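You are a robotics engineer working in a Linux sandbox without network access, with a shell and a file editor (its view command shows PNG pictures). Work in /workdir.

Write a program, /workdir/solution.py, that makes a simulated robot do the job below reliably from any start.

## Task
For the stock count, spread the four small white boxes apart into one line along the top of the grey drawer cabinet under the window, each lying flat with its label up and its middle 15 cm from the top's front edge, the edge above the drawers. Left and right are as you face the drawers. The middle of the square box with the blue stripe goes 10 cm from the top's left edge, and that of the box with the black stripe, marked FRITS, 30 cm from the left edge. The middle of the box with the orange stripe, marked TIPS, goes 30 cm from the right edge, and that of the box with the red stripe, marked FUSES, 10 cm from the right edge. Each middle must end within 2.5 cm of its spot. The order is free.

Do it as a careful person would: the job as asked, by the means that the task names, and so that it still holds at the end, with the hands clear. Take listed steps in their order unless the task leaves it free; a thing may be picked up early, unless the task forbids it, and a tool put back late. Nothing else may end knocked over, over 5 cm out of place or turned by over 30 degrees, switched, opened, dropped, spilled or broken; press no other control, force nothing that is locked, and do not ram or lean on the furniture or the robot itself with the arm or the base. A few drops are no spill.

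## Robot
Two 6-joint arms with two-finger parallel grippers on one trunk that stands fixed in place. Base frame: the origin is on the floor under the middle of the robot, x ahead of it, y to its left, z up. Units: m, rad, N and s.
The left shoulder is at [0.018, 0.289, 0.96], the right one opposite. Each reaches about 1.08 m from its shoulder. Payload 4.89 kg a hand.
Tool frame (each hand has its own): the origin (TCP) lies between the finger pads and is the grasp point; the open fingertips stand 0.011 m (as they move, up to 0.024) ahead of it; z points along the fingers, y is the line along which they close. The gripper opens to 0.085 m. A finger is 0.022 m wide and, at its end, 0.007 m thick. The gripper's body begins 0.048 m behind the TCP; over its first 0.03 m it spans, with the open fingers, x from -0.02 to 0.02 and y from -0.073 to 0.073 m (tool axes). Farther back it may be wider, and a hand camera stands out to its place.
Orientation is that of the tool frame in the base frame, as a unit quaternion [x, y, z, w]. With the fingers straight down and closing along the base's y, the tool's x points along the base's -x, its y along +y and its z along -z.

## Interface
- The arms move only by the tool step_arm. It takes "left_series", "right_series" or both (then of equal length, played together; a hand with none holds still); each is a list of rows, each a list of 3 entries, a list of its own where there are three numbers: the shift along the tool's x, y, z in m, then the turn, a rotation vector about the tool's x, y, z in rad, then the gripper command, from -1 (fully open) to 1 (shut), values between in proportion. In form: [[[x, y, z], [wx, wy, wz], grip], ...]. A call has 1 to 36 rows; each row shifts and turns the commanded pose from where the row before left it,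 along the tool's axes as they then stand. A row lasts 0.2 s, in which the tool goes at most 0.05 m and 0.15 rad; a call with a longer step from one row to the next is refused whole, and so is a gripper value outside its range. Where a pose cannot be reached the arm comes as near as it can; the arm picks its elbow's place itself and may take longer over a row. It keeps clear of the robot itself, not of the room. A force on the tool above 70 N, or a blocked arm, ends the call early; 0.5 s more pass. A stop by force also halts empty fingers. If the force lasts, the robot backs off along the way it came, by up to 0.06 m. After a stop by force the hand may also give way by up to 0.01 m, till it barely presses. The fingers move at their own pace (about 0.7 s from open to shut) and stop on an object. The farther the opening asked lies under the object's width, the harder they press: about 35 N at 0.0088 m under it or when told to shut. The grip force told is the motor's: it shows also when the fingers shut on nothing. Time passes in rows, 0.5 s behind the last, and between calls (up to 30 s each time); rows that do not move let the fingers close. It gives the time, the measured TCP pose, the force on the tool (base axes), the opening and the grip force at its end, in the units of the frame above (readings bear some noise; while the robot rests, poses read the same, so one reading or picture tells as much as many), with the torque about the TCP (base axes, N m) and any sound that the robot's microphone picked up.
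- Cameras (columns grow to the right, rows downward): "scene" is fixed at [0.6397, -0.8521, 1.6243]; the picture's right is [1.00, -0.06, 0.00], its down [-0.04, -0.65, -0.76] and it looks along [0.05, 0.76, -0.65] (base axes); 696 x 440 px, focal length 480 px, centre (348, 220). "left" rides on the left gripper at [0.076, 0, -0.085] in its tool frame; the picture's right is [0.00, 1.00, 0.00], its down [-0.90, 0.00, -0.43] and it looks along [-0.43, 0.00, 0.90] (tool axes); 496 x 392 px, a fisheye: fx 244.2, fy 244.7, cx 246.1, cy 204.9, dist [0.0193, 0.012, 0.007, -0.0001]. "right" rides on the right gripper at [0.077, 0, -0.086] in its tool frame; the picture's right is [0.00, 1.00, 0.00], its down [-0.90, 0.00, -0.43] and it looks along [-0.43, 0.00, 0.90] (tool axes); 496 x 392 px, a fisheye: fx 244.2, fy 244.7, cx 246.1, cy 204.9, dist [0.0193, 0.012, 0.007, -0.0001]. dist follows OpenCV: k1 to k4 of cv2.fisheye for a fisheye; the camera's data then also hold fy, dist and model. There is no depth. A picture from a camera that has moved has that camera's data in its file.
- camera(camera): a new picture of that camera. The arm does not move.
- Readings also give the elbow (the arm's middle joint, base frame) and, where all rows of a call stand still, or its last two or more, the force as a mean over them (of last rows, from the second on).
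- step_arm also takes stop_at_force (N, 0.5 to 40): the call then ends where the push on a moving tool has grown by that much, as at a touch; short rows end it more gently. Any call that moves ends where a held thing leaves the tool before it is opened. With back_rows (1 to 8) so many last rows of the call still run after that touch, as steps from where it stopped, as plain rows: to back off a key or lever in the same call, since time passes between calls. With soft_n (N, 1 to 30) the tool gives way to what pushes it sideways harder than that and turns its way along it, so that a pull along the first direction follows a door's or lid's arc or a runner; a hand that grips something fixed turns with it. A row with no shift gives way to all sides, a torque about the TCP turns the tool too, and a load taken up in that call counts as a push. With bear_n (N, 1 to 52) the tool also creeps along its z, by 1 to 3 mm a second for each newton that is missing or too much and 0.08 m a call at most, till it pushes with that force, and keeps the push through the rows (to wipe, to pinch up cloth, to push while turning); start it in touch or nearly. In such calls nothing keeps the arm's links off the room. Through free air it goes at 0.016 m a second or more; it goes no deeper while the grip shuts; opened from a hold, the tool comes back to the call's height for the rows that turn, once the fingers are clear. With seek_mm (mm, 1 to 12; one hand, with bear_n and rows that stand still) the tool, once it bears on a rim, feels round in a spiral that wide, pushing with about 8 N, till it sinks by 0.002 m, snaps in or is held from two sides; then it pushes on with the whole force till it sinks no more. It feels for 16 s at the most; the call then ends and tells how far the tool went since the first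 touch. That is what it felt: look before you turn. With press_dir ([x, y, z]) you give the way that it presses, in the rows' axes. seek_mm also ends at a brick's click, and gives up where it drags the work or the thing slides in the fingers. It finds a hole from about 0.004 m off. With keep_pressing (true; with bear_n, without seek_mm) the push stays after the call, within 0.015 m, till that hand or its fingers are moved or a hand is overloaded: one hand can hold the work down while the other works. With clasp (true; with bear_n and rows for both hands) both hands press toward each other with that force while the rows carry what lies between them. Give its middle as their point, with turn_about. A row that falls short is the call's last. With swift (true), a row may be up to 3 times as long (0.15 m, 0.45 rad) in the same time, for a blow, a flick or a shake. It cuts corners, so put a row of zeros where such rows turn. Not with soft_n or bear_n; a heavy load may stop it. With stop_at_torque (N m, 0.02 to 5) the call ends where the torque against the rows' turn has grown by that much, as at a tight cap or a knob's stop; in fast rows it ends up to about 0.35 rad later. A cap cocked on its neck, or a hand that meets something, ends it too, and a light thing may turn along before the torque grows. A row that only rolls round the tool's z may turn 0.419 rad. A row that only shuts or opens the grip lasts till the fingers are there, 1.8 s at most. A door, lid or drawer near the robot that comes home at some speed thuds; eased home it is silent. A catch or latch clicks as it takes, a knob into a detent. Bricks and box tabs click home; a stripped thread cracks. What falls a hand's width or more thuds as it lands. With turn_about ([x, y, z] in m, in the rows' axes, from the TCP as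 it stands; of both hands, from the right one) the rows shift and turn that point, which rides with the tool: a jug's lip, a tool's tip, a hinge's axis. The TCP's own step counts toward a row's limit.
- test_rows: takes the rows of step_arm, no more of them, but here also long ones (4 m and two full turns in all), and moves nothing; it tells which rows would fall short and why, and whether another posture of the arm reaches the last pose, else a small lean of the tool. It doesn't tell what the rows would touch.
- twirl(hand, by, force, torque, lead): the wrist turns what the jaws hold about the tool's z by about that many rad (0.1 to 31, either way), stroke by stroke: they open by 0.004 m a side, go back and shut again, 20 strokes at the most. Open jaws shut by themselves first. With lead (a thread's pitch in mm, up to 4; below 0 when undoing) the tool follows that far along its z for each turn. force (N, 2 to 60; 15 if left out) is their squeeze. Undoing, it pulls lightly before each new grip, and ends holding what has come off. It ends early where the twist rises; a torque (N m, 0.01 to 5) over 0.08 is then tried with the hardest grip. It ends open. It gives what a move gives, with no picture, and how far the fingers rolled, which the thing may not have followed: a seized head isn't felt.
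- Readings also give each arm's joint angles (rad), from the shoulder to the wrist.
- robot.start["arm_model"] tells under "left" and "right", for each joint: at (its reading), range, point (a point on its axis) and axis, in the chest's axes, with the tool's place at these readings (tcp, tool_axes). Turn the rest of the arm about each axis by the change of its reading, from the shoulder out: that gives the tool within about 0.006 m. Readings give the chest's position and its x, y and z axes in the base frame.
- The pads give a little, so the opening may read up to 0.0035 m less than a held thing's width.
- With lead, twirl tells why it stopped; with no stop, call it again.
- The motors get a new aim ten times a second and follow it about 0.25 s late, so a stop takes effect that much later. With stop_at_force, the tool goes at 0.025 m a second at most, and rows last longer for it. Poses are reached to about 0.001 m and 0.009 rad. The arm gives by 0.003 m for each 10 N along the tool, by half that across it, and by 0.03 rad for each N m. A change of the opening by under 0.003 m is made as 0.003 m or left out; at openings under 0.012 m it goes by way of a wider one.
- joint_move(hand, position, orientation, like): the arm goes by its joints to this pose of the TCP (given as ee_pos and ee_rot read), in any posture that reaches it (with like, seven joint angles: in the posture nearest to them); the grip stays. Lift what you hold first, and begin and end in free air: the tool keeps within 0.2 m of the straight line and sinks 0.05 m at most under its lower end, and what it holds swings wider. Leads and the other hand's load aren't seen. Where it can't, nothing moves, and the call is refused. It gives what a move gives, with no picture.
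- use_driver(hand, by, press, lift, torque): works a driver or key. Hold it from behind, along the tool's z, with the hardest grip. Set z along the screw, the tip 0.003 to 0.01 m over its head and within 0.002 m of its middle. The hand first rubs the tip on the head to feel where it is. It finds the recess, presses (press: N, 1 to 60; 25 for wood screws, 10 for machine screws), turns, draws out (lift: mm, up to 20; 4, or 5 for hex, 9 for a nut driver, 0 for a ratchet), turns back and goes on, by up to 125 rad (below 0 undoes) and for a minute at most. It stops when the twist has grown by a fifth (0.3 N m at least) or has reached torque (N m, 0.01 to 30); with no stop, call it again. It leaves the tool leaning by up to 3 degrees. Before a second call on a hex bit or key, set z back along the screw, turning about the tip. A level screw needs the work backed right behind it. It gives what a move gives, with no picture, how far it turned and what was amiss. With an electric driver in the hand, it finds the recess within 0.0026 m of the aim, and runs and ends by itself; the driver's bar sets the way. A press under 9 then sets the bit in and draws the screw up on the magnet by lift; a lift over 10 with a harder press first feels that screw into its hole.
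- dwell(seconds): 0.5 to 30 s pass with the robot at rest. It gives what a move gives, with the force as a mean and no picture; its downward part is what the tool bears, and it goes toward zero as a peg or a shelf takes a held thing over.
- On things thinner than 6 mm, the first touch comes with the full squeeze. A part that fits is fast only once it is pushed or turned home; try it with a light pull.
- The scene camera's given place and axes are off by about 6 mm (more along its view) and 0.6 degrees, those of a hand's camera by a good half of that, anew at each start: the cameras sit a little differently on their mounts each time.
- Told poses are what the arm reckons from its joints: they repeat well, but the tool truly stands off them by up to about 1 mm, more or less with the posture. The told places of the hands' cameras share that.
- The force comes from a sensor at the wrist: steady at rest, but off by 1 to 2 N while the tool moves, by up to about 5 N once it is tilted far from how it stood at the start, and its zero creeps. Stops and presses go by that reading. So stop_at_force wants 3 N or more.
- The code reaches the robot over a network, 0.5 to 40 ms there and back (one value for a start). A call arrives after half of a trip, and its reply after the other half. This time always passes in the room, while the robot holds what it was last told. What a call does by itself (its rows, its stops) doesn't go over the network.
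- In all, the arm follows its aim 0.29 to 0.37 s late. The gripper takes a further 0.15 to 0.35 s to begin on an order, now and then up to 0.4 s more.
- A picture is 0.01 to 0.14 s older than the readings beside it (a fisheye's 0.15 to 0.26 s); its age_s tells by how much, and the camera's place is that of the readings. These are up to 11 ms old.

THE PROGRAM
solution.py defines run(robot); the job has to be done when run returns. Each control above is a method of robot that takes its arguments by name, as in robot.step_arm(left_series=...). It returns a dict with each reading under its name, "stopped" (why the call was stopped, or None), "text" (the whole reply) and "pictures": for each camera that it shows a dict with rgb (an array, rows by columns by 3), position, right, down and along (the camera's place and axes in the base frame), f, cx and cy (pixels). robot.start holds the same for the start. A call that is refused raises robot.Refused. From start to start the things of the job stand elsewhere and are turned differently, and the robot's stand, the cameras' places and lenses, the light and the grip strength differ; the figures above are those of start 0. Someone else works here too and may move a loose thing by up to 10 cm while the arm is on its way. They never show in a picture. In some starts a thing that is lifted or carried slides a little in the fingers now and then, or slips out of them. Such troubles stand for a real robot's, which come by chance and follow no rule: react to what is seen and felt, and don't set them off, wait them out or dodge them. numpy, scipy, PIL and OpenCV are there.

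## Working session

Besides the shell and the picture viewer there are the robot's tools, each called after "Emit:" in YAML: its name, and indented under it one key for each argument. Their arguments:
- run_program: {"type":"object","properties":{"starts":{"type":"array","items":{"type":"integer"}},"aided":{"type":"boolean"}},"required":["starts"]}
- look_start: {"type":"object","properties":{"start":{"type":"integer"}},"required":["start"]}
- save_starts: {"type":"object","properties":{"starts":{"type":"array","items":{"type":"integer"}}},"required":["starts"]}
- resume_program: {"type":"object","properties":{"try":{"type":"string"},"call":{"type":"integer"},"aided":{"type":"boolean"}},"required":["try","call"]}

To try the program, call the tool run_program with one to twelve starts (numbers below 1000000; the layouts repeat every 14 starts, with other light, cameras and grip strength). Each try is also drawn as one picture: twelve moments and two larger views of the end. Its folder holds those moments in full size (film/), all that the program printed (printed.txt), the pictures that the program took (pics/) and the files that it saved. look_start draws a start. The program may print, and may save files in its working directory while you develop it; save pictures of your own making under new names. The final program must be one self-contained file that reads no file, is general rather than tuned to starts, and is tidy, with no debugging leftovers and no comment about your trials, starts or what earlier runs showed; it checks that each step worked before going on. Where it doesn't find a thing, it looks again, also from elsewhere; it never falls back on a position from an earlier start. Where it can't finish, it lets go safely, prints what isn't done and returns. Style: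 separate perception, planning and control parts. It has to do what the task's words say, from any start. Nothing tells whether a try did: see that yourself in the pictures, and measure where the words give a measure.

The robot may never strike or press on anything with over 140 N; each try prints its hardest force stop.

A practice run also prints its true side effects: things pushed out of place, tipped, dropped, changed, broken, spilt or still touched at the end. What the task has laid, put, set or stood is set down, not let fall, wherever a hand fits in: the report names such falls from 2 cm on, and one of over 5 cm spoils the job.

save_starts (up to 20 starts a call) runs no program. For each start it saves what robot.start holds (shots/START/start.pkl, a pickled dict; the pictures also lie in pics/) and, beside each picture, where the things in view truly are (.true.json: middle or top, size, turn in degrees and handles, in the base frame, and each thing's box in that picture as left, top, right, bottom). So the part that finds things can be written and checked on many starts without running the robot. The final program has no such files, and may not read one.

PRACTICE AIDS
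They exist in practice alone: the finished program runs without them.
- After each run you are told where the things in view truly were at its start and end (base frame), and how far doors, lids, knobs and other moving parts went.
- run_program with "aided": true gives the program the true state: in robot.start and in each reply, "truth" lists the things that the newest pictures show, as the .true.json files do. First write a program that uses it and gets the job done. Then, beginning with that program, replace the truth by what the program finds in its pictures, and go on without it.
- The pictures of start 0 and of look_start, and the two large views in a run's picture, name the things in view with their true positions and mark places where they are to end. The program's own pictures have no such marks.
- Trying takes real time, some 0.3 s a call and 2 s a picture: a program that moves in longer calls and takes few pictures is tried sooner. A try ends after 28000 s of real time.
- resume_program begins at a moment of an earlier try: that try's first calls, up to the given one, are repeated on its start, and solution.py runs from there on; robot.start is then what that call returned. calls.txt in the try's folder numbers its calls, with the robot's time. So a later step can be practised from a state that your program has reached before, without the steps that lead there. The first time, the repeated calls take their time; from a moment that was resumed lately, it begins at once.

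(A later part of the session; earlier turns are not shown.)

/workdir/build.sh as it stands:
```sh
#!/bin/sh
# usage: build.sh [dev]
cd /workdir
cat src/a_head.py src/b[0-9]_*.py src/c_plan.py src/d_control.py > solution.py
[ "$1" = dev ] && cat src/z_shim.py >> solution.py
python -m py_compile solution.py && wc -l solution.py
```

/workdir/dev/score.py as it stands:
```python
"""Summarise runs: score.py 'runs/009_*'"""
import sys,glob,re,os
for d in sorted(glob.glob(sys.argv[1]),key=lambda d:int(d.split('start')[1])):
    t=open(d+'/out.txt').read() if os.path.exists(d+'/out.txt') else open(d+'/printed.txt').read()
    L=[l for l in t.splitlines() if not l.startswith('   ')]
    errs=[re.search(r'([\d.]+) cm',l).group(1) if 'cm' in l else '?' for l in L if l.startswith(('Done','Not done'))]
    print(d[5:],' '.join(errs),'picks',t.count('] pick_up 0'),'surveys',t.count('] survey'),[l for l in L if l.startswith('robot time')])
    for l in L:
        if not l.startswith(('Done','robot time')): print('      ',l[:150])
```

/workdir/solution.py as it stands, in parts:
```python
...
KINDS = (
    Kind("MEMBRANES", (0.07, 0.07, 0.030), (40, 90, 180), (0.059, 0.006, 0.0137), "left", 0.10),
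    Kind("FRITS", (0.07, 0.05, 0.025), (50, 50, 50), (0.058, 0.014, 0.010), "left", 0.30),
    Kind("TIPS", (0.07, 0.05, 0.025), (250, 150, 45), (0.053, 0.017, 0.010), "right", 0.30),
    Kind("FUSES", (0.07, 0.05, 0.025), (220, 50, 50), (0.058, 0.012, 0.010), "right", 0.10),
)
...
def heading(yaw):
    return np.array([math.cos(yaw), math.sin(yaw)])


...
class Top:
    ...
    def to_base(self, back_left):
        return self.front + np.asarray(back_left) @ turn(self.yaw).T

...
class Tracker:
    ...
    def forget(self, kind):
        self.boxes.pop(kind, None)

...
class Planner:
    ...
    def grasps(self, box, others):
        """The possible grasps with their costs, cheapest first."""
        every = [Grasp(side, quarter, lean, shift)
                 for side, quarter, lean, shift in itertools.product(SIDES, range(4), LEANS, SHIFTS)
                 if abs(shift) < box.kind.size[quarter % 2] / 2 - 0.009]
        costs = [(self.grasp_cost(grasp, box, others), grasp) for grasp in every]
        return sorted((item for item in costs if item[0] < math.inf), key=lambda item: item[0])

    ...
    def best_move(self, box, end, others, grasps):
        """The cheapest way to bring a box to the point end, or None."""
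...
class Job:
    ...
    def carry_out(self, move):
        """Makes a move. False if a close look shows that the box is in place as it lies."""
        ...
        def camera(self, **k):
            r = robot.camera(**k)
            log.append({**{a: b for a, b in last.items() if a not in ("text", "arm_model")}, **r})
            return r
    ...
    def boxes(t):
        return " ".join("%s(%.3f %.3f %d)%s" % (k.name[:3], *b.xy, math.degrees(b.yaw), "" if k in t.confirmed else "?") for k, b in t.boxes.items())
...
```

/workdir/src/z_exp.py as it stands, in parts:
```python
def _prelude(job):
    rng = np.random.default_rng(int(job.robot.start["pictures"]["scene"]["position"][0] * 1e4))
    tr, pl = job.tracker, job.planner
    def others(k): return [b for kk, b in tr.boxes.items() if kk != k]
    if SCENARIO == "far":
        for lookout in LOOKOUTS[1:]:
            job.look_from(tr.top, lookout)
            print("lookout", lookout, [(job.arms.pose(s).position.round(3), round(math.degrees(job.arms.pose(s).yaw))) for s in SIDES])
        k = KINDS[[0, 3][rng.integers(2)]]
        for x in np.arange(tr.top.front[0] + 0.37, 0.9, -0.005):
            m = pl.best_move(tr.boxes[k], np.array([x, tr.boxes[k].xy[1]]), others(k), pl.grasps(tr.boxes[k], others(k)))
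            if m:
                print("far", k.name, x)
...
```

Emit:
run_program:
  starts: [115,116,117,118,119,120,121,122,123,124,125,126]

```text
start 115: the program ran to its end; ended at 191 s after 98 calls; force stops 0; side effects: none; picture: runs/012_start115/film.png
truly, at the start (base frame, m): membrane box middle [0.912, -0.112, 0.945], turned -9.0 degrees; archive cabinet top top [0.866, -0.05, 0.93], turned -90.0 degrees; fuses box middle [0.929, -0.003, 0.942], turned 74.0 degrees; frits box middle [0.794, -0.09, 0.942], turned 180.0 degrees; tips box middle [0.794, -0.01, 0.942], turned 180.0 degrees; archive jan drawer middle [0.773, 0.147, 0.829], slid to 0.0 (shut 0.0, open 0.3)
truly, at the end (base frame, m): membrane box middle [0.809, 0.249, 0.945], turned 0.0 degrees; archive cabinet top top [0.866, -0.05, 0.93], turned -90.0 degrees; fuses box middle [0.81, -0.35, 0.942], turned 90.0 degrees; frits box middle [0.809, 0.05, 0.942], turned 179.0 degrees; tips box middle [0.809, -0.15, 0.942], turned 180.0 degrees
truly, parts that move: archive jan drawer slides from 0 (shut) to 300 (open) mm: 0 at the start, 0 to 0 on the way, 0 at the end; archive jul drawer slides from 0 (shut) to 300 (open) mm: 0 at the start, 0 to 0 on the way, 0 at the end; archive aug drawer slides from 0 (shut) to 300 (open) mm: 0 at the start, 0 to 0 on the way, 0 at the end; archive feb drawer slides from 0 (shut) to 300 (open) mm: 0 at the start, 0 to 0 on the way, 0 at the end; archive sep drawer slides from 0 (shut) to 300 (open) mm: 0 at the start, 0 to 0 on the way, 0 at the end; archive mar drawer slides from 0 (shut) to 300 (open) mm: 0 at the start, 0 to 0 on the way, 0 at the end

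start 116: the program ran to its end; ended at 169 s after 95 calls; force stops 0; side effects: none; picture: runs/012_start116/film.png
truly, at the start (base frame, m): membrane box middle [0.921, -0.081, 0.945], turned -180.0 degrees; archive cabinet top top [0.866, -0.05, 0.93], turned -90.0 degrees; fuses box middle [0.921, 0.019, 0.942], turned -180.0 degrees; frits box middle [0.797, -0.085, 0.942], turned -164.0 degrees; tips box middle [0.806, 0.009, 0.942], turned -180.0 degrees; archive jan drawer middle [0.772, 0.147, 0.829], slid to 0.0 (shut 0.0, open 0.3)
truly, at the end (base frame, m): membrane box middle [0.807, 0.251, 0.945], turned -124.0 degrees; archive cabinet top top [0.866, -0.05, 0.93], turned -90.0 degrees; fuses box middle [0.808, -0.35, 0.942], turned -180.0 degrees; frits box middle [0.808, 0.05, 0.942], turned 180.0 degrees; tips box middle [0.806, -0.15, 0.942], turned -180.0 degrees
truly, parts that move: archive jan drawer slides from 0 (shut) to 300 (open) mm: 0 at the start, 0 to 0 on the way, 0 at the end; archive jul drawer slides from 0 (shut) to 300 (open) mm: 0 at the start, 0 to 0 on the way, 0 at the end; archive aug drawer slides from 0 (shut) to 300 (open) mm: 0 at the start, 0 to 0 on the way, 0 at the end; archive feb drawer slides from 0 (shut) to 300 (open) mm: 0 at the start, 0 to 0 on the way, 0 at the end; archive sep drawer slides from 0 (shut) to 300 (open) mm: 0 at the start, 0 to 0 on the way, 0 at the end; archive mar drawer slides from 0 (shut) to 300 (open) mm: 0 at the start, 0 to 0 on the way, 0 at the end

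start 117: the program ran to its end; ended at 149 s after 76 calls; force stops 0; side effects: none; picture: runs/012_start117/film.png
truly, at the start (base frame, m): membrane box middle [0.929, -0.086, 0.945], turned -23.0 degrees; archive cabinet top top [0.866, -0.05, 0.93], turned -90.0 degrees; fuses box middle [0.906, 0.0, 0.942], turned 180.0 degrees; frits box middle [0.791, -0.09, 0.942], turned 180.0 degrees; tips box middle [0.81, -0.01, 0.942], turned 166.0 degrees; archive jan drawer middle [0.773, 0.147, 0.829], slid to 0.0 (shut 0.0, open 0.3)
truly, at the end (base frame, m): membrane box middle [0.808, 0.25, 0.945], turned 0.0 degrees; archive cabinet top top [0.866, -0.05, 0.93], turned -90.0 degrees; fuses box middle [0.812, -0.349, 0.942], turned 179.0 degrees; frits box middle [0.809, 0.05, 0.942], turned -180.0 degrees; tips box middle [0.809, -0.15, 0.942], turned 180.0 degrees
truly, parts that move: archive jan drawer slides from 0 (shut) to 300 (open) mm: 0 at the start, 0 to 0 on the way, 0 at the end; archive jul drawer slides from 0 (shut) to 300 (open) mm: 0 at the start, 0 to 0 on the way, 0 at the end; archive feb drawer slides from 0 (shut) to 300 (open) mm: 0 at the start, 0 to 0 on the way, 0 at the end; archive aug drawer slides from 0 (shut) to 300 (open) mm: 0 at the start, 0 to 0 on the way, 0 at the end; archive mar drawer slides from 0 (shut) to 300 (open) mm: 0 at the start, 0 to 0 on the way, 0 at the end; archive sep drawer slides from 0 (shut) to 300 (open) mm: 0 at the start, 0 to 0 on the way, 0 at the end

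start 118: the program ran to its end; ended at 189 s after 102 calls; force stops 0; side effects: none; picture: runs/012_start118/film.png
truly, at the start (base frame, m): membrane box middle [0.859, -0.145, 0.945], turned 173.0 degrees; archive cabinet top top [0.816, -0.1, 0.93], turned -90.0 degrees; fuses box middle [0.876, -0.051, 0.942], turned -16.0 degrees; frits box middle [0.756, -0.156, 0.942], turned -180.0 degrees; tips box middle [0.762, -0.059, 0.942], turned 37.0 degrees; archive jan drawer middle [0.722, 0.097, 0.829], slid to 0.0 (shut 0.0, open 0.3)
truly, at the end (base frame, m): membrane box middle [0.76, 0.198, 0.945], turned 180.0 degrees; archive cabinet top top [0.816, -0.1, 0.93], turned -90.0 degrees; fuses box middle [0.759, -0.401, 0.942], turned 0.0 degrees; frits box middle [0.759, -0.001, 0.942], turned -180.0 degrees; tips box middle [0.759, -0.202, 0.942], turned 0.0 degrees
truly, parts that move: archive jan drawer slides from 0 (shut) to 300 (open) mm: 0 at the start, 0 to 0 on the way, 0 at the end; archive jul drawer slides from 0 (shut) to 300 (open) mm: 0 at the start, 0 to 0 on the way, 0 at the end; archive aug drawer slides from 0 (shut) to 300 (open) mm: 0 at the start, 0 to 0 on the way, 0 at the end; archive feb drawer slides from 0 (shut) to 300 (open) mm: 0 at the start, 0 to 0 on the way, 0 at the end; archive sep drawer slides from 0 (shut) to 300 (open) mm: 0 at the start, 0 to 0 on the way, 0 at the end; archive mar drawer slides from 0 (shut) to 300 (open) mm: 0 at the start, 0 to 0 on the way, 0 at the end

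start 119: the program ran to its end; ended at 146 s after 76 calls; force stops 0; side effects: none; picture: runs/012_start119/film.png
truly, at the start (base frame, m): membrane box middle [0.885, -0.045, 0.945], turned -157.0 degrees; archive cabinet top top [0.816, 0.0, 0.93], turned -90.0 degrees; fuses box middle [0.871, 0.063, 0.942], turned 180.0 degrees; frits box middle [0.756, -0.046, 0.942], turned 117.0 degrees; tips box middle [0.771, 0.052, 0.942], turned -139.0 degrees; archive jul drawer middle [0.722, -0.197, 0.829], slid to 0.0 (shut 0.0, open 0.3)
truly, at the end (base frame, m): membrane box middle [0.756, 0.302, 0.945], turned -90.0 degrees; archive cabinet top top [0.816, 0.0, 0.93], turned -90.0 degrees; fuses box middle [0.761, -0.299, 0.942], turned -180.0 degrees; frits box middle [0.758, 0.101, 0.942], turned 180.0 degrees; tips box middle [0.759, -0.099, 0.942], turned -180.0 degrees
truly, parts that move: archive jul drawer slides from 0 (shut) to 300 (open) mm: 0 at the start, 0 to 0 on the way, 0 at the end; archive jan drawer slides from 0 (shut) to 300 (open) mm: 0 at the start, 0 to 0 on the way, 0 at the end; archive feb drawer slides from 0 (shut) to 300 (open) mm: 0 at the start, 0 to 0 on the way, 0 at the end; archive aug drawer slides from 0 (shut) to 300 (open) mm: 0 at the start, 0 to 0 on the way, 0 at the end; archive mar drawer slides from 0 (shut) to 300 (open) mm: 0 at the start, 0 to 0 on the way, 0 at the end; archive sep drawer slides from 0 (shut) to 300 (open) mm: 0 at the start, 0 to 0 on the way, 0 at the end

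start 120: the program ran to its end; ended at 147 s after 76 calls; force stops 0; side effects: none; picture: runs/012_start120/film.png
truly, at the start (base frame, m): membrane box middle [0.862, -0.064, 0.945], turned 7.0 degrees; archive cabinet top top [0.816, 0.0, 0.93], turned -90.0 degrees; fuses box middle [0.891, 0.037, 0.942], turned 118.0 degrees; frits box middle [0.756, -0.04, 0.942], turned 180.0 degrees; tips box middle [0.756, 0.04, 0.942], turned 180.0 degrees; archive jul drawer middle [0.722, -0.197, 0.829], slid to 0.0 (shut 0.0, open 0.3); archive jan drawer middle [0.723, 0.197, 0.829], slid to 0.0 (shut 0.0, open 0.3)
truly, at the end (base frame, m): membrane box middle [0.76, 0.299, 0.945], turned 0.0 degrees; archive cabinet top top [0.816, 0.0, 0.93], turned -90.0 degrees; fuses box middle [0.76, -0.302, 0.942], turned 90.0 degrees; frits box middle [0.759, 0.099, 0.942], turned 179.0 degrees; tips box middle [0.759, -0.101, 0.942], turned 180.0 degrees
truly, parts that move: archive jul drawer slides from 0 (shut) to 300 (open) mm: 0 at the start, 0 to 0 on the way, 0 at the end; archive jan drawer slides from 0 (shut) to 300 (open) mm: 0 at the start, 0 to 0 on the way, 0 at the end; archive feb drawer slides from 0 (shut) to 300 (open) mm: 0 at the start, 0 to 0 on the way, 0 at the end; archive aug drawer slides from 0 (shut) to 300 (open) mm: 0 at the start, 0 to 0 on the way, 0 at the end; archive mar drawer slides from 0 (shut) to 300 (open) mm: 0 at the start, 0 to 0 on the way, 0 at the end; archive sep drawer slides from 0 (shut) to 300 (open) mm: 0 at the start, 0 to 0 on the way, 0 at the end

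start 121: the program ran to its end; ended at 196 s after 107 calls; force stops 0; side effects: none; picture: runs/012_start121/film.png
truly, at the start (base frame, m): membrane box middle [0.871, -0.05, 0.945], turned 180.0 degrees; archive cabinet top top [0.816, 0.0, 0.93], turned -90.0 degrees; fuses box middle [0.871, 0.05, 0.942], turned 180.0 degrees; frits box middle [0.765, -0.048, 0.942], turned -82.0 degrees; tips box middle [0.756, 0.04, 0.942], turned 180.0 degrees; archive jan drawer middle [0.723, 0.197, 0.829], slid to 0.0 (shut 0.0, open 0.3); archive jul drawer middle [0.722, -0.197, 0.829], slid to 0.0 (shut 0.0, open 0.3)
truly, at the end (base frame, m): membrane box middle [0.761, 0.303, 0.945], turned -180.0 degrees; archive cabinet top top [0.816, 0.0, 0.93], turned -90.0 degrees; fuses box middle [0.759, -0.297, 0.942], turned 180.0 degrees; frits box middle [0.76, 0.103, 0.942], turned 0.0 degrees; tips box middle [0.758, -0.097, 0.942], turned -180.0 degrees
truly, parts that move: archive jan drawer slides from 0 (shut) to 300 (open) mm: 0 at the start, 0 to 0 on the way, 0 at the end; archive jul drawer slides from 0 (shut) to 300 (open) mm: 0 at the start, 0 to 0 on the way, 0 at the end; archive aug drawer slides from 0 (shut) to 300 (open) mm: 0 at the start, 0 to 0 on the way, 0 at the end; archive feb drawer slides from 0 (shut) to 300 (open) mm: 0 at the start, 0 to 0 on the way, 0 at the end; archive sep drawer slides from 0 (shut) to 300 (open) mm: 0 at the start, 0 to 0 on the way, 0 at the end; archive mar drawer slides from 0 (shut) to 300 (open) mm: 0 at the start, 0 to 0 on the way, 0 at the end

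start 122: the program ran to its end; ended at 163 s after 85 calls; force stops 0; side effects: none; picture: runs/012_start122/film.png
truly, at the start (base frame, m): membrane box middle [0.877, -0.113, 0.945], turned -129.0 degrees; archive cabinet top top [0.816, -0.05, 0.93], turned -90.0 degrees; fuses box middle [0.844, 0.01, 0.942], turned 150.0 degrees; frits box middle [0.738, -0.09, 0.942], turned 180.0 degrees; tips box middle [0.738, -0.01, 0.942], turned 180.0 degrees; archive jul drawer middle [0.722, -0.247, 0.829], slid to 0.0 (shut 0.0, open 0.3); archive jan drawer middle [0.723, 0.147, 0.829], slid to 0.0 (shut 0.0, open 0.3)
truly, at the end (base frame, m): membrane box middle [0.759, 0.251, 0.945], turned -90.0 degrees; archive cabinet top top [0.816, -0.05, 0.93], turned -90.0 degrees; fuses box middle [0.757, -0.349, 0.942], turned -179.0 degrees; frits box middle [0.756, 0.05, 0.942], turned 180.0 degrees; tips box middle [0.756, -0.149, 0.942], turned 180.0 degrees
truly, parts that move: archive jul drawer slides from 0 (shut) to 300 (open) mm: 0 at the start, 0 to 0 on the way, 0 at the end; archive jan drawer slides from 0 (shut) to 300 (open) mm: 0 at the start, 0 to 0 on the way, 0 at the end; archive aug drawer slides from 0 (shut) to 300 (open) mm: 0 at the start, 0 to 0 on the way, 0 at the end; archive feb drawer slides from 0 (shut) to 300 (open) mm: 0 at the start, 0 to 0 on the way, 0 at the end; archive sep drawer slides from 0 (shut) to 300 (open) mm: 0 at the start, 0 to 0 on the way, 0 at the end; archive mar drawer slides from 0 (shut) to 300 (open) mm: 0 at the start, 0 to 0 on the way, 0 at the end

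start 123: the program ran to its end; ended at 155 s after 85 calls; force stops 0; side effects: none; picture: runs/012_start123/film.png
truly, at the start (base frame, m): membrane box middle [0.878, -0.043, 0.945], turned -14.0 degrees; archive cabinet top top [0.816, 0.0, 0.93], turned -90.0 degrees; fuses box middle [0.871, 0.068, 0.942], turned 180.0 degrees; frits box middle [0.756, -0.022, 0.942], turned 180.0 degrees; tips box middle [0.756, 0.058, 0.942], turned 180.0 degrees
truly, at the end (base frame, m): membrane box middle [0.757, 0.299, 0.945], turned 0.0 degrees; archive cabinet top top [0.816, 0.0, 0.93], turned -90.0 degrees; fuses box middle [0.759, -0.301, 0.942], turned 180.0 degrees; frits box middle [0.757, 0.099, 0.942], turned -180.0 degrees; tips box middle [0.758, -0.101, 0.942], turned -180.0 degrees
truly, parts that move: archive jul drawer slides from 0 (shut) to 300 (open) mm: 0 at the start, 0 to 0 on the way, 0 at the end; archive jan drawer slides from 0 (shut) to 300 (open) mm: 0 at the start, 0 to 0 on the way, 0 at the end; archive feb drawer slides from 0 (shut) to 300 (open) mm: 0 at the start, 0 to 0 on the way, 0 at the end; archive aug drawer slides from 0 (shut) to 300 (open) mm: 0 at the start, 0 to 0 on the way, 0 at the end; archive mar drawer slides from 0 (shut) to 300 (open) mm: 0 at the start, 0 to 0 on the way, 0 at the end; archive sep drawer slides from 0 (shut) to 300 (open) mm: 0 at the start, 0 to 0 on the way, 0 at the end

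start 124: the program ran to its end; ended at 174 s after 92 calls; force stops 0; side effects: none; picture: runs/012_start124/film.png
truly, at the start (base frame, m): membrane box middle [0.87, -0.056, 0.945], turned -89.0 degrees; archive cabinet top top [0.816, 0.0, 0.93], turned -90.0 degrees; fuses box middle [0.872, 0.043, 0.942], turned -25.0 degrees; frits box middle [0.739, -0.04, 0.942], turned 180.0 degrees; tips box middle [0.739, 0.04, 0.942], turned 180.0 degrees; archive jan drawer middle [0.723, 0.197, 0.829], slid to 0.0 (shut 0.0, open 0.3); archive jul drawer middle [0.722, -0.197, 0.829], slid to 0.0 (shut 0.0, open 0.3)
truly, at the end (base frame, m): membrane box middle [0.761, 0.305, 0.945], turned -90.0 degrees; archive cabinet top top [0.816, 0.0, 0.93], turned -90.0 degrees; fuses box middle [0.764, -0.298, 0.942], turned 0.0 degrees; frits box middle [0.76, 0.1, 0.942], turned 180.0 degrees; tips box middle [0.761, -0.099, 0.942], turned -180.0 degrees
truly, parts that move: archive jan drawer slides from 0 (shut) to 300 (open) mm: 0 at the start, 0 to 0 on the way, 0 at the end; archive jul drawer slides from 0 (shut) to 300 (open) mm: 0 at the start, 0 to 0 on the way, 0 at the end; archive feb drawer slides from 0 (shut) to 300 (open) mm: 0 at the start, 0 to 0 on the way, 0 at the end; archive aug drawer slides from 0 (shut) to 300 (open) mm: 0 at the start, 0 to 0 on the way, 0 at the end; archive mar drawer slides from 0 (shut) to 300 (open) mm: 0 at the start, 0 to 0 on the way, 0 at the end; archive sep drawer slides from 0 (shut) to 300 (open) mm: 0 at the start, 0 to 0 on the way, 0 at the end

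start 125: the program ran to its end; ended at 152 s after 82 calls; force stops 0; side effects: none; picture: runs/012_start125/film.png
truly, at the start (base frame, m): membrane box middle [0.856, -0.15, 0.945], turned 180.0 degrees; archive cabinet top top [0.816, -0.1, 0.93], turned -90.0 degrees; fuses box middle [0.875, -0.058, 0.942], turned 95.0 degrees; frits box middle [0.758, -0.156, 0.942], turned 158.0 degrees; tips box middle [0.741, -0.06, 0.942], turned 180.0 degrees; archive jul drawer middle [0.722, -0.297, 0.829], slid to 0.0 (shut 0.0, open 0.3); archive jan drawer middle [0.722, 0.097, 0.829], slid to 0.0 (shut 0.0, open 0.3)
truly, at the end (base frame, m): membrane box middle [0.756, 0.198, 0.945], turned 90.0 degrees; archive cabinet top top [0.816, -0.1, 0.93], turned -90.0 degrees; fuses box middle [0.76, -0.401, 0.942], turned 90.0 degrees; frits box middle [0.757, -0.001, 0.942], turned 180.0 degrees; tips box middle [0.758, -0.201, 0.942], turned -179.0 degrees
truly, parts that move: archive jul drawer slides from 0 (shut) to 300 (open) mm: 0 at the start, 0 to 0 on the way, 0 at the end; archive jan drawer slides from 0 (shut) to 300 (open) mm: 0 at the start, 0 to 0 on the way, 0 at the end; archive aug drawer slides from 0 (shut) to 300 (open) mm: 0 at the start, 0 to 0 on the way, 0 at the end; archive feb drawer slides from 0 (shut) to 300 (open) mm: 0 at the start, 0 to 0 on the way, 0 at the end; archive sep drawer slides from 0 (shut) to 300 (open) mm: 0 at the start, 0 to 0 on the way, 0 at the end; archive mar drawer slides from 0 (shut) to 300 (open) mm: 0 at the start, 0 to 0 on the way, 0 at the end

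start 126: the program ran to its end; ended at 291 s after 156 calls; force stops 0; side effects: none; picture: runs/012_start126/film.png
truly, at the start (base frame, m): membrane box middle [0.871, -0.165, 0.945], turned 180.0 degrees; archive cabinet top top [0.816, -0.1, 0.93], turned -90.0 degrees; fuses box middle [0.841, -0.054, 0.942], turned -80.0 degrees; frits box middle [0.756, -0.155, 0.942], turned 180.0 degrees; tips box middle [0.736, -0.072, 0.942], turned -126.0 degrees; archive jul drawer middle [0.722, -0.297, 0.829], slid to 0.0 (shut 0.0, open 0.3)
truly, at the end (base frame, m): membrane box middle [0.759, 0.2, 0.945], turned 180.0 degrees; archive cabinet top top [0.816, -0.1, 0.93], turned -90.0 degrees; fuses box middle [0.76, -0.399, 0.942], turned 180.0 degrees; frits box middle [0.762, 0.0, 0.942], turned -180.0 degrees; tips box middle [0.76, -0.199, 0.942], turned -180.0 degrees
truly, parts that move: archive jul drawer slides from 0 (shut) to 300 (open) mm: 0 at the start, 0 to 0 on the way, 0 at the end; archive jan drawer slides from 0 (shut) to 300 (open) mm: 0 at the start, 0 to 0 on the way, 0 at the end; archive feb drawer slides from 0 (shut) to 300 (open) mm: 0 at the start, 0 to 0 on the way, 0 at the end; archive aug drawer slides from 0 (shut) to 300 (open) mm: 0 at the start, 0 to 0 on the way, 0 at the end; archive mar drawer slides from 0 (shut) to 300 (open) mm: 0 at the start, 0 to 0 on the way, 0 at the end; archive sep drawer slides from 0 (shut) to 300 (open) mm: 0 at the start, 0 to 0 on the way, 0 at the end
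```

```bash
cd /workdir && python dev/score.py 'runs/012_*'; cut -c1-170 runs/012_start126/out.txt
```

```text
012_start115 0.1 0.1 0.2 0.0 picks 6 surveys 3 ['robot time 190.9 cpu 14.1 pictures 31']
       FUSES: it does not show where it was; looking again.
012_start116 0.2 0.1 0.2 0.1 picks 6 surveys 3 ['robot time 168.8 cpu 12.7 pictures 31']
       FUSES: it slipped out of the fingers; looking again.
012_start117 0.3 0.2 0.2 0.1 picks 5 surveys 2 ['robot time 148.6 cpu 10.4 pictures 24']
012_start118 0.1 0.0 0.1 0.1 picks 6 surveys 4 ['robot time 188.8 cpu 15.5 pictures 33']
       FRITS: the fingers met something on the way down; looking again.
       MEMBRANES: it slipped out of the fingers; looking again.
012_start119 0.1 0.1 0.0 0.2 picks 5 surveys 2 ['robot time 146.1 cpu 10.8 pictures 24']
012_start120 0.0 0.1 0.1 0.0 picks 5 surveys 2 ['robot time 146.8 cpu 10.5 pictures 24']
012_start121 0.1 0.1 0.1 0.0 picks 7 surveys 4 ['robot time 196.4 cpu 15.1 pictures 34']
       FRITS: it slipped out of the fingers; looking again.
       FRITS: it slipped out of the fingers; looking again.
012_start122 0.0 0.3 0.2 0.1 picks 5 surveys 3 ['robot time 162.6 cpu 15.4 pictures 28']
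       TIPS: it does not show between the fingers; looking again.
       FRITS: it slipped out of the fingers; looking again.
012_start123 0.2 0.1 0.1 0.1 picks 5 surveys 3 ['robot time 155.4 cpu 12.2 pictures 28']
       TIPS: it does not show where it was; looking again.
012_start124 0.2 0.1 0.1 0.4 picks 5 surveys 5 ['robot time 173.6 cpu 16.8 pictures 32']
       TIPS: it does not show where it was; looking again.
       FUSES: it slipped out of the fingers; looking again.
       MEMBRANES: it slipped out of the fingers; looking again.
012_start125 0.2 0.0 0.2 0.3 picks 5 surveys 3 ['robot time 151.7 cpu 13.1 pictures 28']
       FRITS: it does not show where it was; looking again.
012_start126 0.0 0.1 0.0 0.1 picks 10 surveys 7 ['robot time 291.1 cpu 21.4 pictures 49']
       TIPS: it slipped out of the fingers; looking again.
       FUSES: it slipped out of the fingers; looking again.
       MEMBRANES: it slipped out of the fingers; looking again.
       TIPS: it slipped out of the fingers; looking again.
       TIPS: it slipped out of the fingers; looking again.
   [2] get_bearings (array([ 0.619 , -0.0995]), -0.11, 'MEM(0.871 -0.165 179)? FUS(0.842 -0.056 -81)? FRI(0.758 -0.155 179)? TIP(0.739 -0.074 -125)?')
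   [5] survey MEM(0.871 -0.165 179) FUS(0.842 -0.056 -82) FRI(0.757 -0.156 179) TIP(0.737 -0.073 -125)
   [6] aim ('TIPS', 'left', 2, 0, 0.0, np.float64(0.84), array([0.6, 1.2]), array([0.759, 0.1  ]))
   [7] pick_up 0.0483
   [stop] 31.3 stopped in row 5 (left hand): the held thing left the tool; the commanded pose is now the 
   [7] carry_out raised
TIPS: it slipped out of the fingers; looking again.
   [10] survey MEM(0.872 -0.164 179) FUS(0.842 -0.056 -81) FRI(0.757 -0.154 179) TIP(0.740 -0.052 -133)
   [11] aim ('TIPS', 'left', 2, 0, 0.0, np.float64(0.82), array([0.2, 1.4]), array([0.759, 0.1  ]))
   [12] pick_up 0.0483
   [stop] 65.1 stopped in row 13 (left hand): the force on the tool changed by as much as was asked; the 
   [12] lower (np.True_, array([-0.4, -0.6,  0.1]))
   [13] carry_out [-1.4 -0.6]
   [14] aim ('FRITS', 'right', 2, 0, 0.0, np.float64(0.81), array([-1.3, -1.5]), array([0.761, 0.   ]))
   [15] pick_up 0.0471
   [15] lower (np.True_, array([ 0.7, -0.3, -0.5]))
   [16] carry_out [ 0.6 -1. ]
   [17] aim ('FUSES', 'right', 2, 12, 0.0, np.float64(1.3), array([-0.6,  3.3]), array([ 0.76, -0.4 ]))
   [18] pick_up 0.0499
   [stop] 112.4 stopped in row 18 (right hand): the held thing left the tool; the commanded pose is now th
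   [18] carry_out raised
FUSES: it slipped out of the fingers; looking again.
   [21] survey MEM(0.871 -0.164 179) FRI(0.762 -0.001 179) TIP(0.757 0.099 -179) FUS(0.754 -0.347 -168)
   [22] aim ('FUSES', 'right', 2, 0, 0.0, np.float64(0.74), array([-1.9, -4.8]), array([ 0.76, -0.4 ]))
   [23] pick_up 0.0499
   [stop] 140.9 stopped in row 13 (right hand): the force on the tool changed by as much as was asked; the
   [23] lower (np.True_, array([ 0. ,  0.4, -0.3]))
   [24] carry_out [-0.4  0.8]
   [25] aim ('MEMBRANES', 'right', 3, 33, 0.0, np.float64(1.58), array([0.6, 0.2]), array([0.762, 0.2  ]))
   [26] pick_up 0.0683
   [stop] 159.7 stopped in row 5 (right hand): the held thing left the tool; the commanded pose is now the
   [26] carry_out raised
MEMBRANES: it slipped out of the fingers; looking again.
   [29] survey FRI(0.762 -0.001 179) TIP(0.757 0.099 -179) FUS(0.760 -0.399 179) MEM(0.870 -0.140 174)
   [30] aim ('MEMBRANES', 'left', 2, 33, 0.0, np.float64(1.34), array([3. , 0.6]), array([0.762, 0.2  ]))
   [31] pick_up 0.0681
   [stop] 198.5 stopped in row 13 (left hand): the force on the tool changed by as much as was asked; the 
   [31] lower (np.True_, array([-0.3, -0.2, -0.1]))
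   [32] carry_out [0.4 0. ]
   [33] aim ('TIPS', 'left', 2, 27, 0.0, np.float64(1.12), array([1.9, 0.4]), array([ 0.761, -0.2  ]))
   [34] pick_up 0.0481
   [stop] 217.3 stopped in row 18 (left hand): the held thing left the tool; the commanded pose is now the
   [34] carry_out raised
TIPS: it slipped out of the fingers; looking again.
   [37] survey FRI(0.762 -0.001 179) FUS(0.760 -0.399 179) MEM(0.762 0.200 179) TIP(0.858 -0.058 179)
   [38] aim ('TIPS', 'right', 2, 12, 0.0, np.float64(0.81), array([-0.2,  1.6]), array([ 0.761, -0.2  ]))
   [39] pick_up 0.0483
   [stop] 246.0 stopped in row 6 (right hand): the held thing left the tool; the commanded pose is now the
   [39] carry_out raised
TIPS: it slipped out of the fingers; looking again.
   [42] survey FRI(0.762 -0.001 -179) FUS(0.760 -0.399 179) MEM(0.762 0.200 179) TIP(0.838 -0.088 178)
   [43] aim ('TIPS', 'right', 2, 0, 0.0, np.float64(0.78), array([-1. ,  1.2]), array([ 0.761, -0.2  ]))
   [44] pick_up 0.0481
   [stop] 278.3 stopped in row 13 (right hand): the force on the tool changed by as much as was asked; the
   [44] lower (np.True_, array([ 0.1,  0.5, -0.2]))
   [45] carry_out [-0.2  0.4]
   [48] survey FRI(0.762 -0.001 -179) FUS(0.760 -0.399 179) MEM(0.762 0.200 179) TIP(0.761 -0.199 179)
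Done: MEMBRANES lies 0.0 cm from its spot.
Done: FRITS lies 0.1 cm from its spot.
Done: TIPS lies 0.0 cm from its spot.
Done: FUSES lies 0.1 cm from its spot.
robot time 291.1 cpu 21.4 pictures 49
```

```bash
cd /workdir && python - <<'EOF'
s=open('src/z_exp.py').read()
s=s.replace('''    if SCENARIO == "far":''','''    SCENARIO = SCENARIOS[rng.integers(len(SCENARIOS))]
    print("scenario", SCENARIO)
    if SCENARIO == "block":
        base, k = KINDS[2], KINDS[1]
        end = tr.top.to_base([0.14, 0.24])
        m = pl.best_move(tr.boxes[base], end, others(base), pl.grasps(tr.boxes[base], others(base)))
        job.carry_out(m)
        tr.forget(base)
        off = rng.uniform(0.02, 0.05) * heading(rng.uniform(0, 6.28))
        m = pl.best_move(tr.boxes[k], end + off, others(k), pl.grasps(tr.boxes[k], others(k)))
        try:
            job.carry_out(m)
        except Setback as e:
            print("block", e)
        r = job.robot.camera(camera=m.grasp.side)
        print("blocked", off.round(3), [(x["name"], x["centre"], x["tilt"], x["yaw"]) for x in r["truth"] if x["name"][:4].upper() in ("FRIT", "TIPS")])
    if SCENARIO == "far":''')
open('src/z_exp.py','w').write(s)
EOF
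./build.sh dev && (echo 'SCENARIOS=["block","lean"]'; cat src/z_exp.py) >> solution.py && python -m py_compile solution.py
```

```text
1260 solution.py
```

Emit:
run_program:
  starts: [22,24,26,27,28,29,30,31]
  aided: true

```text
start 22: the program ran to its end; ended at 192 s after 109 calls; force stops 0; side effects: none; picture: runs/013_start22/film.png
truly, at the start (base frame, m): membrane box middle [0.862, -0.064, 0.945], turned 7.0 degrees; archive cabinet top top [0.816, 0.0, 0.93], turned -90.0 degrees; fuses box middle [0.891, 0.037, 0.942], turned 118.0 degrees; frits box middle [0.756, -0.04, 0.942], turned 180.0 degrees; tips box middle [0.756, 0.04, 0.942], turned 180.0 degrees; archive jul drawer middle [0.722, -0.197, 0.829], slid to 0.0 (shut 0.0, open 0.3); archive jan drawer middle [0.723, 0.197, 0.829], slid to 0.0 (shut 0.0, open 0.3)
truly, at the end (base frame, m): membrane box middle [0.76, 0.301, 0.945], turned 0.0 degrees; archive cabinet top top [0.816, 0.0, 0.93], turned -90.0 degrees; fuses box middle [0.758, -0.298, 0.942], turned 90.0 degrees; frits box middle [0.759, 0.1, 0.942], turned 180.0 degrees; tips box middle [0.759, -0.099, 0.942], turned -180.0 degrees
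truly, parts that move: archive jul drawer slides from 0 (shut) to 300 (open) mm: 0 at the start, 0 to 0 on the way, 0 at the end; archive jan drawer slides from 0 (shut) to 300 (open) mm: 0 at the start, 0 to 0 on the way, 0 at the end; archive feb drawer slides from 0 (shut) to 300 (open) mm: 0 at the start, 0 to 0 on the way, 0 at the end; archive aug drawer slides from 0 (shut) to 300 (open) mm: 0 at the start, 0 to 0 on the way, 0 at the end; archive mar drawer slides from 0 (shut) to 300 (open) mm: 0 at the start, 0 to 0 on the way, 0 at the end; archive sep drawer slides from 0 (shut) to 300 (open) mm: 0 at the start, 0 to 0 on the way, 0 at the end

start 24: the program ran to its end; ended at 177 s after 97 calls; force stops 0; side effects: none; picture: runs/013_start24/film.png
truly, at the start (base frame, m): membrane box middle [0.877, -0.113, 0.945], turned -129.0 degrees; archive cabinet top top [0.816, -0.05, 0.93], turned -90.0 degrees; fuses box middle [0.844, 0.01, 0.942], turned 150.0 degrees; frits box middle [0.738, -0.09, 0.942], turned -180.0 degrees; tips box middle [0.738, -0.01, 0.942], turned -180.0 degrees; archive jan drawer middle [0.722, 0.147, 0.829], slid to 0.0 (shut 0.0, open 0.3)
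truly, at the end (base frame, m): membrane box middle [0.757, 0.251, 0.945], turned -90.0 degrees; archive cabinet top top [0.816, -0.05, 0.93], turned -90.0 degrees; fuses box middle [0.758, -0.349, 0.942], turned -180.0 degrees; frits box middle [0.76, 0.05, 0.942], turned -180.0 degrees; tips box middle [0.759, -0.149, 0.942], turned -179.0 degrees
truly, parts that move: archive jan drawer slides from 0 (shut) to 300 (open) mm: 0 at the start, 0 to 0 on the way, 0 at the end; archive jul drawer slides from 0 (shut) to 300 (open) mm: 0 at the start, 0 to 0 on the way, 0 at the end; archive feb drawer slides from 0 (shut) to 300 (open) mm: 0 at the start, 0 to 0 on the way, 0 at the end; archive aug drawer slides from 0 (shut) to 300 (open) mm: 0 at the start, 0 to 0 on the way, 0 at the end; archive mar drawer slides from 0 (shut) to 300 (open) mm: 0 at the start, 0 to 0 on the way, 0 at the end; archive sep drawer slides from 0 (shut) to 300 (open) mm: 0 at the start, 0 to 0 on the way, 0 at the end

start 26: the program ran to its end; ended at 207 s after 117 calls; force stops 0; side effects: none; picture: runs/013_start26/film.png
truly, at the start (base frame, m): membrane box middle [0.87, -0.056, 0.945], turned -89.0 degrees; archive cabinet top top [0.816, 0.0, 0.93], turned -90.0 degrees; fuses box middle [0.872, 0.043, 0.942], turned -25.0 degrees; frits box middle [0.739, -0.04, 0.942], turned 180.0 degrees; tips box middle [0.739, 0.04, 0.942], turned 180.0 degrees; archive jan drawer middle [0.723, 0.197, 0.829], slid to 0.0 (shut 0.0, open 0.3); archive jul drawer middle [0.722, -0.197, 0.829], slid to 0.0 (shut 0.0, open 0.3)
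truly, at the end (base frame, m): membrane box middle [0.759, 0.3, 0.945], turned -91.0 degrees; archive cabinet top top [0.816, 0.0, 0.93], turned -90.0 degrees; fuses box middle [0.756, -0.301, 0.942], turned 0.0 degrees; frits box middle [0.759, 0.099, 0.942], turned 180.0 degrees; tips box middle [0.758, -0.101, 0.942], turned -179.0 degrees
truly, parts that move: archive jan drawer slides from 0 (shut) to 300 (open) mm: 0 at the start, 0 to 0 on the way, 0 at the end; archive jul drawer slides from 0 (shut) to 300 (open) mm: 0 at the start, 0 to 0 on the way, 0 at the end; archive feb drawer slides from 0 (shut) to 300 (open) mm: 0 at the start, 0 to 0 on the way, 0 at the end; archive aug drawer slides from 0 (shut) to 300 (open) mm: 0 at the start, 0 to 0 on the way, 0 at the end; archive mar drawer slides from 0 (shut) to 300 (open) mm: 0 at the start, 0 to 0 on the way, 0 at the end; archive sep drawer slides from 0 (shut) to 300 (open) mm: 0 at the start, 0 to 0 on the way, 0 at the end

start 27: the program ran to its end; ended at 228 s after 128 calls; force stops 0; side effects: none; picture: runs/013_start27/film.png
truly, at the start (base frame, m): membrane box middle [0.856, -0.15, 0.945], turned 180.0 degrees; archive cabinet top top [0.816, -0.1, 0.93], turned -90.0 degrees; fuses box middle [0.875, -0.058, 0.942], turned 95.0 degrees; frits box middle [0.758, -0.156, 0.942], turned 158.0 degrees; tips box middle [0.741, -0.06, 0.942], turned 180.0 degrees; archive jul drawer middle [0.722, -0.297, 0.829], slid to 0.0 (shut 0.0, open 0.3)
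truly, at the end (base frame, m): membrane box middle [0.759, 0.2, 0.945], turned 90.0 degrees; archive cabinet top top [0.816, -0.1, 0.93], turned -90.0 degrees; fuses box middle [0.761, -0.399, 0.942], turned 90.0 degrees; frits box middle [0.759, 0.0, 0.942], turned 90.0 degrees; tips box middle [0.761, -0.2, 0.942], turned -180.0 degrees
truly, parts that move: archive jul drawer slides from 0 (shut) to 300 (open) mm: 0 at the start, 0 to 0 on the way, 0 at the end; archive jan drawer slides from 0 (shut) to 300 (open) mm: 0 at the start, 0 to 0 on the way, 0 at the end; archive aug drawer slides from 0 (shut) to 300 (open) mm: 0 at the start, 0 to 0 on the way, 0 at the end; archive feb drawer slides from 0 (shut) to 300 (open) mm: 0 at the start, 0 to 0 on the way, 0 at the end; archive sep drawer slides from 0 (shut) to 300 (open) mm: 0 at the start, 0 to 0 on the way, 0 at the end; archive mar drawer slides from 0 (shut) to 300 (open) mm: 0 at the start, 0 to 0 on the way, 0 at the end

start 28: the program ran to its end; ended at 302 s after 161 calls; force stops 0; side effects: none; picture: runs/013_start28/film.png
truly, at the start (base frame, m): membrane box middle [0.871, -0.165, 0.945], turned -180.0 degrees; archive cabinet top top [0.816, -0.1, 0.93], turned -90.0 degrees; fuses box middle [0.841, -0.054, 0.942], turned -80.0 degrees; frits box middle [0.756, -0.155, 0.942], turned -180.0 degrees; tips box middle [0.736, -0.072, 0.942], turned -126.0 degrees; archive jan drawer middle [0.722, 0.097, 0.829], slid to 0.0 (shut 0.0, open 0.3)
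truly, at the end (base frame, m): membrane box middle [0.761, 0.2, 0.945], turned 91.0 degrees; archive cabinet top top [0.816, -0.1, 0.93], turned -90.0 degrees; fuses box middle [0.763, -0.401, 0.942], turned 180.0 degrees; frits box middle [0.76, -0.001, 0.942], turned 0.0 degrees; tips box middle [0.758, -0.201, 0.942], turned -180.0 degrees
truly, parts that move: archive jan drawer slides from 0 (shut) to 300 (open) mm: 0 at the start, 0 to 0 on the way, 0 at the end; archive jul drawer slides from 0 (shut) to 300 (open) mm: 0 at the start, 0 to 0 on the way, 0 at the end; archive feb drawer slides from 0 (shut) to 300 (open) mm: 0 at the start, 0 to 0 on the way, 0 at the end; archive aug drawer slides from 0 (shut) to 300 (open) mm: 0 at the start, 0 to 0 on the way, 0 at the end; archive mar drawer slides from 0 (shut) to 300 (open) mm: 0 at the start, 0 to 0 on the way, 0 at the end; archive sep drawer slides from 0 (shut) to 300 (open) mm: 0 at the start, 0 to 0 on the way, 0 at the end

start 29: the program ran to its end; ended at 204 s after 110 calls; force stops 0; side effects: none; picture: runs/013_start29/film.png
truly, at the start (base frame, m): membrane box middle [0.843, -0.062, 0.945], turned 152.0 degrees; archive cabinet top top [0.816, 0.0, 0.93], turned -90.0 degrees; fuses box middle [0.87, 0.051, 0.942], turned 120.0 degrees; frits box middle [0.738, -0.04, 0.942], turned -180.0 degrees; tips box middle [0.738, 0.04, 0.942], turned -180.0 degrees; archive jul drawer middle [0.722, -0.197, 0.829], slid to 0.0 (shut 0.0, open 0.3); archive jan drawer middle [0.722, 0.197, 0.829], slid to 0.0 (shut 0.0, open 0.3)
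truly, at the end (base frame, m): membrane box middle [0.761, 0.301, 0.945], turned -124.0 degrees; archive cabinet top top [0.816, 0.0, 0.93], turned -90.0 degrees; fuses box middle [0.76, -0.298, 0.942], turned 91.0 degrees; frits box middle [0.758, 0.1, 0.942], turned 180.0 degrees; tips box middle [0.76, -0.099, 0.942], turned -180.0 degrees
truly, parts that move: archive jul drawer slides from 0 (shut) to 300 (open) mm: 0 at the start, 0 to 0 on the way, 0 at the end; archive jan drawer slides from 0 (shut) to 300 (open) mm: 0 at the start, 0 to 0 on the way, 0 at the end; archive feb drawer slides from 0 (shut) to 300 (open) mm: 0 at the start, 0 to 0 on the way, 0 at the end; archive aug drawer slides from 0 (shut) to 300 (open) mm: 0 at the start, 0 to 0 on the way, 0 at the end; archive mar drawer slides from 0 (shut) to 300 (open) mm: 0 at the start, 0 to 0 on the way, 0 at the end; archive sep drawer slides from 0 (shut) to 300 (open) mm: 0 at the start, 0 to 0 on the way, 0 at the end

start 30: the program ran to its end; ended at 237 s after 128 calls; force stops 0; side effects: none; picture: runs/013_start30/film.png
truly, at the start (base frame, m): membrane box middle [0.915, -0.116, 0.945], turned 153.0 degrees; archive cabinet top top [0.866, -0.05, 0.93], turned -90.0 degrees; fuses box middle [0.918, 0.004, 0.942], turned -94.0 degrees; frits box middle [0.795, -0.098, 0.942], turned 108.0 degrees; tips box middle [0.826, -0.01, 0.942], turned 180.0 degrees; archive jul drawer middle [0.772, -0.247, 0.829], slid to 0.0 (shut 0.0, open 0.3)
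truly, at the end (base frame, m): membrane box middle [0.808, 0.251, 0.945], turned -179.0 degrees; archive cabinet top top [0.866, -0.05, 0.93], turned -90.0 degrees; fuses box middle [0.811, -0.35, 0.942], turned -89.0 degrees; frits box middle [0.81, 0.051, 0.942], turned -180.0 degrees; tips box middle [0.811, -0.149, 0.942], turned -179.0 degrees
truly, parts that move: archive jul drawer slides from 0 (shut) to 300 (open) mm: 0 at the start, 0 to 0 on the way, 0 at the end; archive jan drawer slides from 0 (shut) to 300 (open) mm: 0 at the start, 0 to 0 on the way, 0 at the end; archive feb drawer slides from 0 (shut) to 300 (open) mm: 0 at the start, 0 to 0 on the way, 0 at the end; archive aug drawer slides from 0 (shut) to 300 (open) mm: 0 at the start, 0 to 0 on the way, 0 at the end; archive mar drawer slides from 0 (shut) to 300 (open) mm: 0 at the start, 0 to 0 on the way, 0 at the end; archive sep drawer slides from 0 (shut) to 300 (open) mm: 0 at the start, 0 to 0 on the way, 0 at the end

start 31: the program ran to its end; ended at 208 s after 110 calls; force stops 0; side effects: none; picture: runs/013_start31/film.png
truly, at the start (base frame, m): membrane box middle [0.912, -0.112, 0.945], turned -9.0 degrees; archive cabinet top top [0.866, -0.05, 0.93], turned -90.0 degrees; fuses box middle [0.929, -0.003, 0.942], turned 74.0 degrees; frits box middle [0.794, -0.09, 0.942], turned 180.0 degrees; tips box middle [0.794, -0.01, 0.942], turned 180.0 degrees; archive jul drawer middle [0.772, -0.247, 0.829], slid to 0.0 (shut 0.0, open 0.3)
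truly, at the end (base frame, m): membrane box middle [0.812, 0.251, 0.945], turned 0.0 degrees; archive cabinet top top [0.866, -0.05, 0.93], turned -90.0 degrees; fuses box middle [0.807, -0.348, 0.942], turned 0.0 degrees; frits box middle [0.81, 0.052, 0.942], turned 180.0 degrees; tips box middle [0.809, -0.148, 0.942], turned 180.0 degrees
truly, parts that move: archive jul drawer slides from 0 (shut) to 300 (open) mm: 0 at the start, 0 to 0 on the way, 0 at the end; archive jan drawer slides from 0 (shut) to 300 (open) mm: 0 at the start, 0 to 0 on the way, 0 at the end; archive feb drawer slides from 0 (shut) to 300 (open) mm: 0 at the start, 0 to 0 on the way, 0 at the end; archive aug drawer slides from 0 (shut) to 300 (open) mm: 0 at the start, 0 to 0 on the way, 0 at the end; archive mar drawer slides from 0 (shut) to 300 (open) mm: 0 at the start, 0 to 0 on the way, 0 at the end; archive sep drawer slides from 0 (shut) to 300 (open) mm: 0 at the start, 0 to 0 on the way, 0 at the end
```

```bash
cd /workdir && python dev/score.py 'runs/013_*'; grep -h "lower (np.False" runs/013_*/out.txt
```

```text
013_start22 0.1 0.1 0.1 0.1 picks 7 surveys 3 ['robot time 191.8 cpu 10.2 pictures 33']
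       scenario block
       block FRITS: something lies where it was to go, so it was put back
       blocked [ 0.024 -0.023] [('frits box', [0.755, -0.041, 0.942], 0, 180.0), ('tips box', [0.757, 0.24, 0.942], 0, 180.0)]
013_start24 0.1 0.3 0.2 0.1 picks 6 surveys 3 ['robot time 176.7 cpu 10.2 pictures 30']
       scenario block
       block FRITS: something lies where it was to go, so it was put back
       blocked [-0.008 -0.041] [('frits box', [0.738, -0.09, 0.942], 0, -180.0), ('tips box', [0.756, 0.191, 0.942], 0, -180.0)]
013_start26 0.1 0.0 0.1 0.1 picks 7 surveys 4 ['robot time 206.9 cpu 12.2 pictures 37']
       scenario block
       prelude TIPS: it does not show where it was
       scenario block
       block FRITS: something lies where it was to go, so it was put back
       blocked [0.022 0.016] [('frits box', [0.739, -0.04, 0.942], 0, 179.0), ('tips box', [0.759, 0.239, 0.942], 0, 180.0)]
013_start27 0.0 0.1 0.1 0.1 picks 6 surveys 5 ['robot time 228.3 cpu 25.4 pictures 48']
       scenario lean
       dropped -0.015 [('tips box', [0.777, -0.258, 0.956], 43, 180.0)]
       FRITS: the fingers met something on the way down; looking again.
013_start28 0.2 0.1 0.1 0.3 picks 7 surveys 6 ['robot time 301.6 cpu 31.1 pictures 61']
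       scenario lean
       dropped -0.003 [('frits box', [0.76, 0.049, 0.954], 32, -179.0)]
       FRITS: it does not show where it was; looking again.
       FRITS: it does not show where it was; looking again.
013_start29 0.1 0.0 0.1 0.3 picks 7 surveys 3 ['robot time 203.7 cpu 10.3 pictures 33']
       scenario block
       block FRITS: something lies where it was to go, so it was put back
       blocked [-0.038  0.012] [('frits box', [0.738, -0.04, 0.942], 0, 180.0), ('tips box', [0.758, 0.241, 0.942], 0, 180.0)]
013_start30 0.0 0.1 0.0 0.1 picks 8 surveys 5 ['robot time 237.3 cpu 15.2 pictures 40']
       scenario block
       block FRITS: it slipped out of the fingers
       blocked [0.012 0.019] [('frits box', [0.795, -0.098, 0.942], 0, 108.0), ('tips box', [0.805, 0.19, 0.942], 0, -180.0)]
       TIPS: it slipped out of the fingers; looking again.
       TIPS: it slipped out of the fingers; looking again.
013_start31 0.5 0.0 0.1 0.1 picks 7 surveys 3 ['robot time 207.7 cpu 10.9 pictures 33']
       scenario block
       block FRITS: something lies where it was to go, so it was put back
       blocked [0.009 0.039] [('frits box', [0.795, -0.09, 0.942], 0, -180.0), ('tips box', [0.806, 0.192, 0.942], 0, -180.0)]
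   [10] lower (np.False_, array([ 1. , -0.3, 25. ]))
   [10] lower (np.False_, array([ 0.7, -0.1, 24.5]))
   [14] lower (np.False_, array([ 0.9, -0.5, 25.2]))
   [10] lower (np.False_, array([-0. ,  0.5, 24.5]))
   [10] lower (np.False_, array([-0.1,  0.1, 24.3]))
   [10] lower (np.False_, array([ 1.1, -0.8, 24. ]))
```

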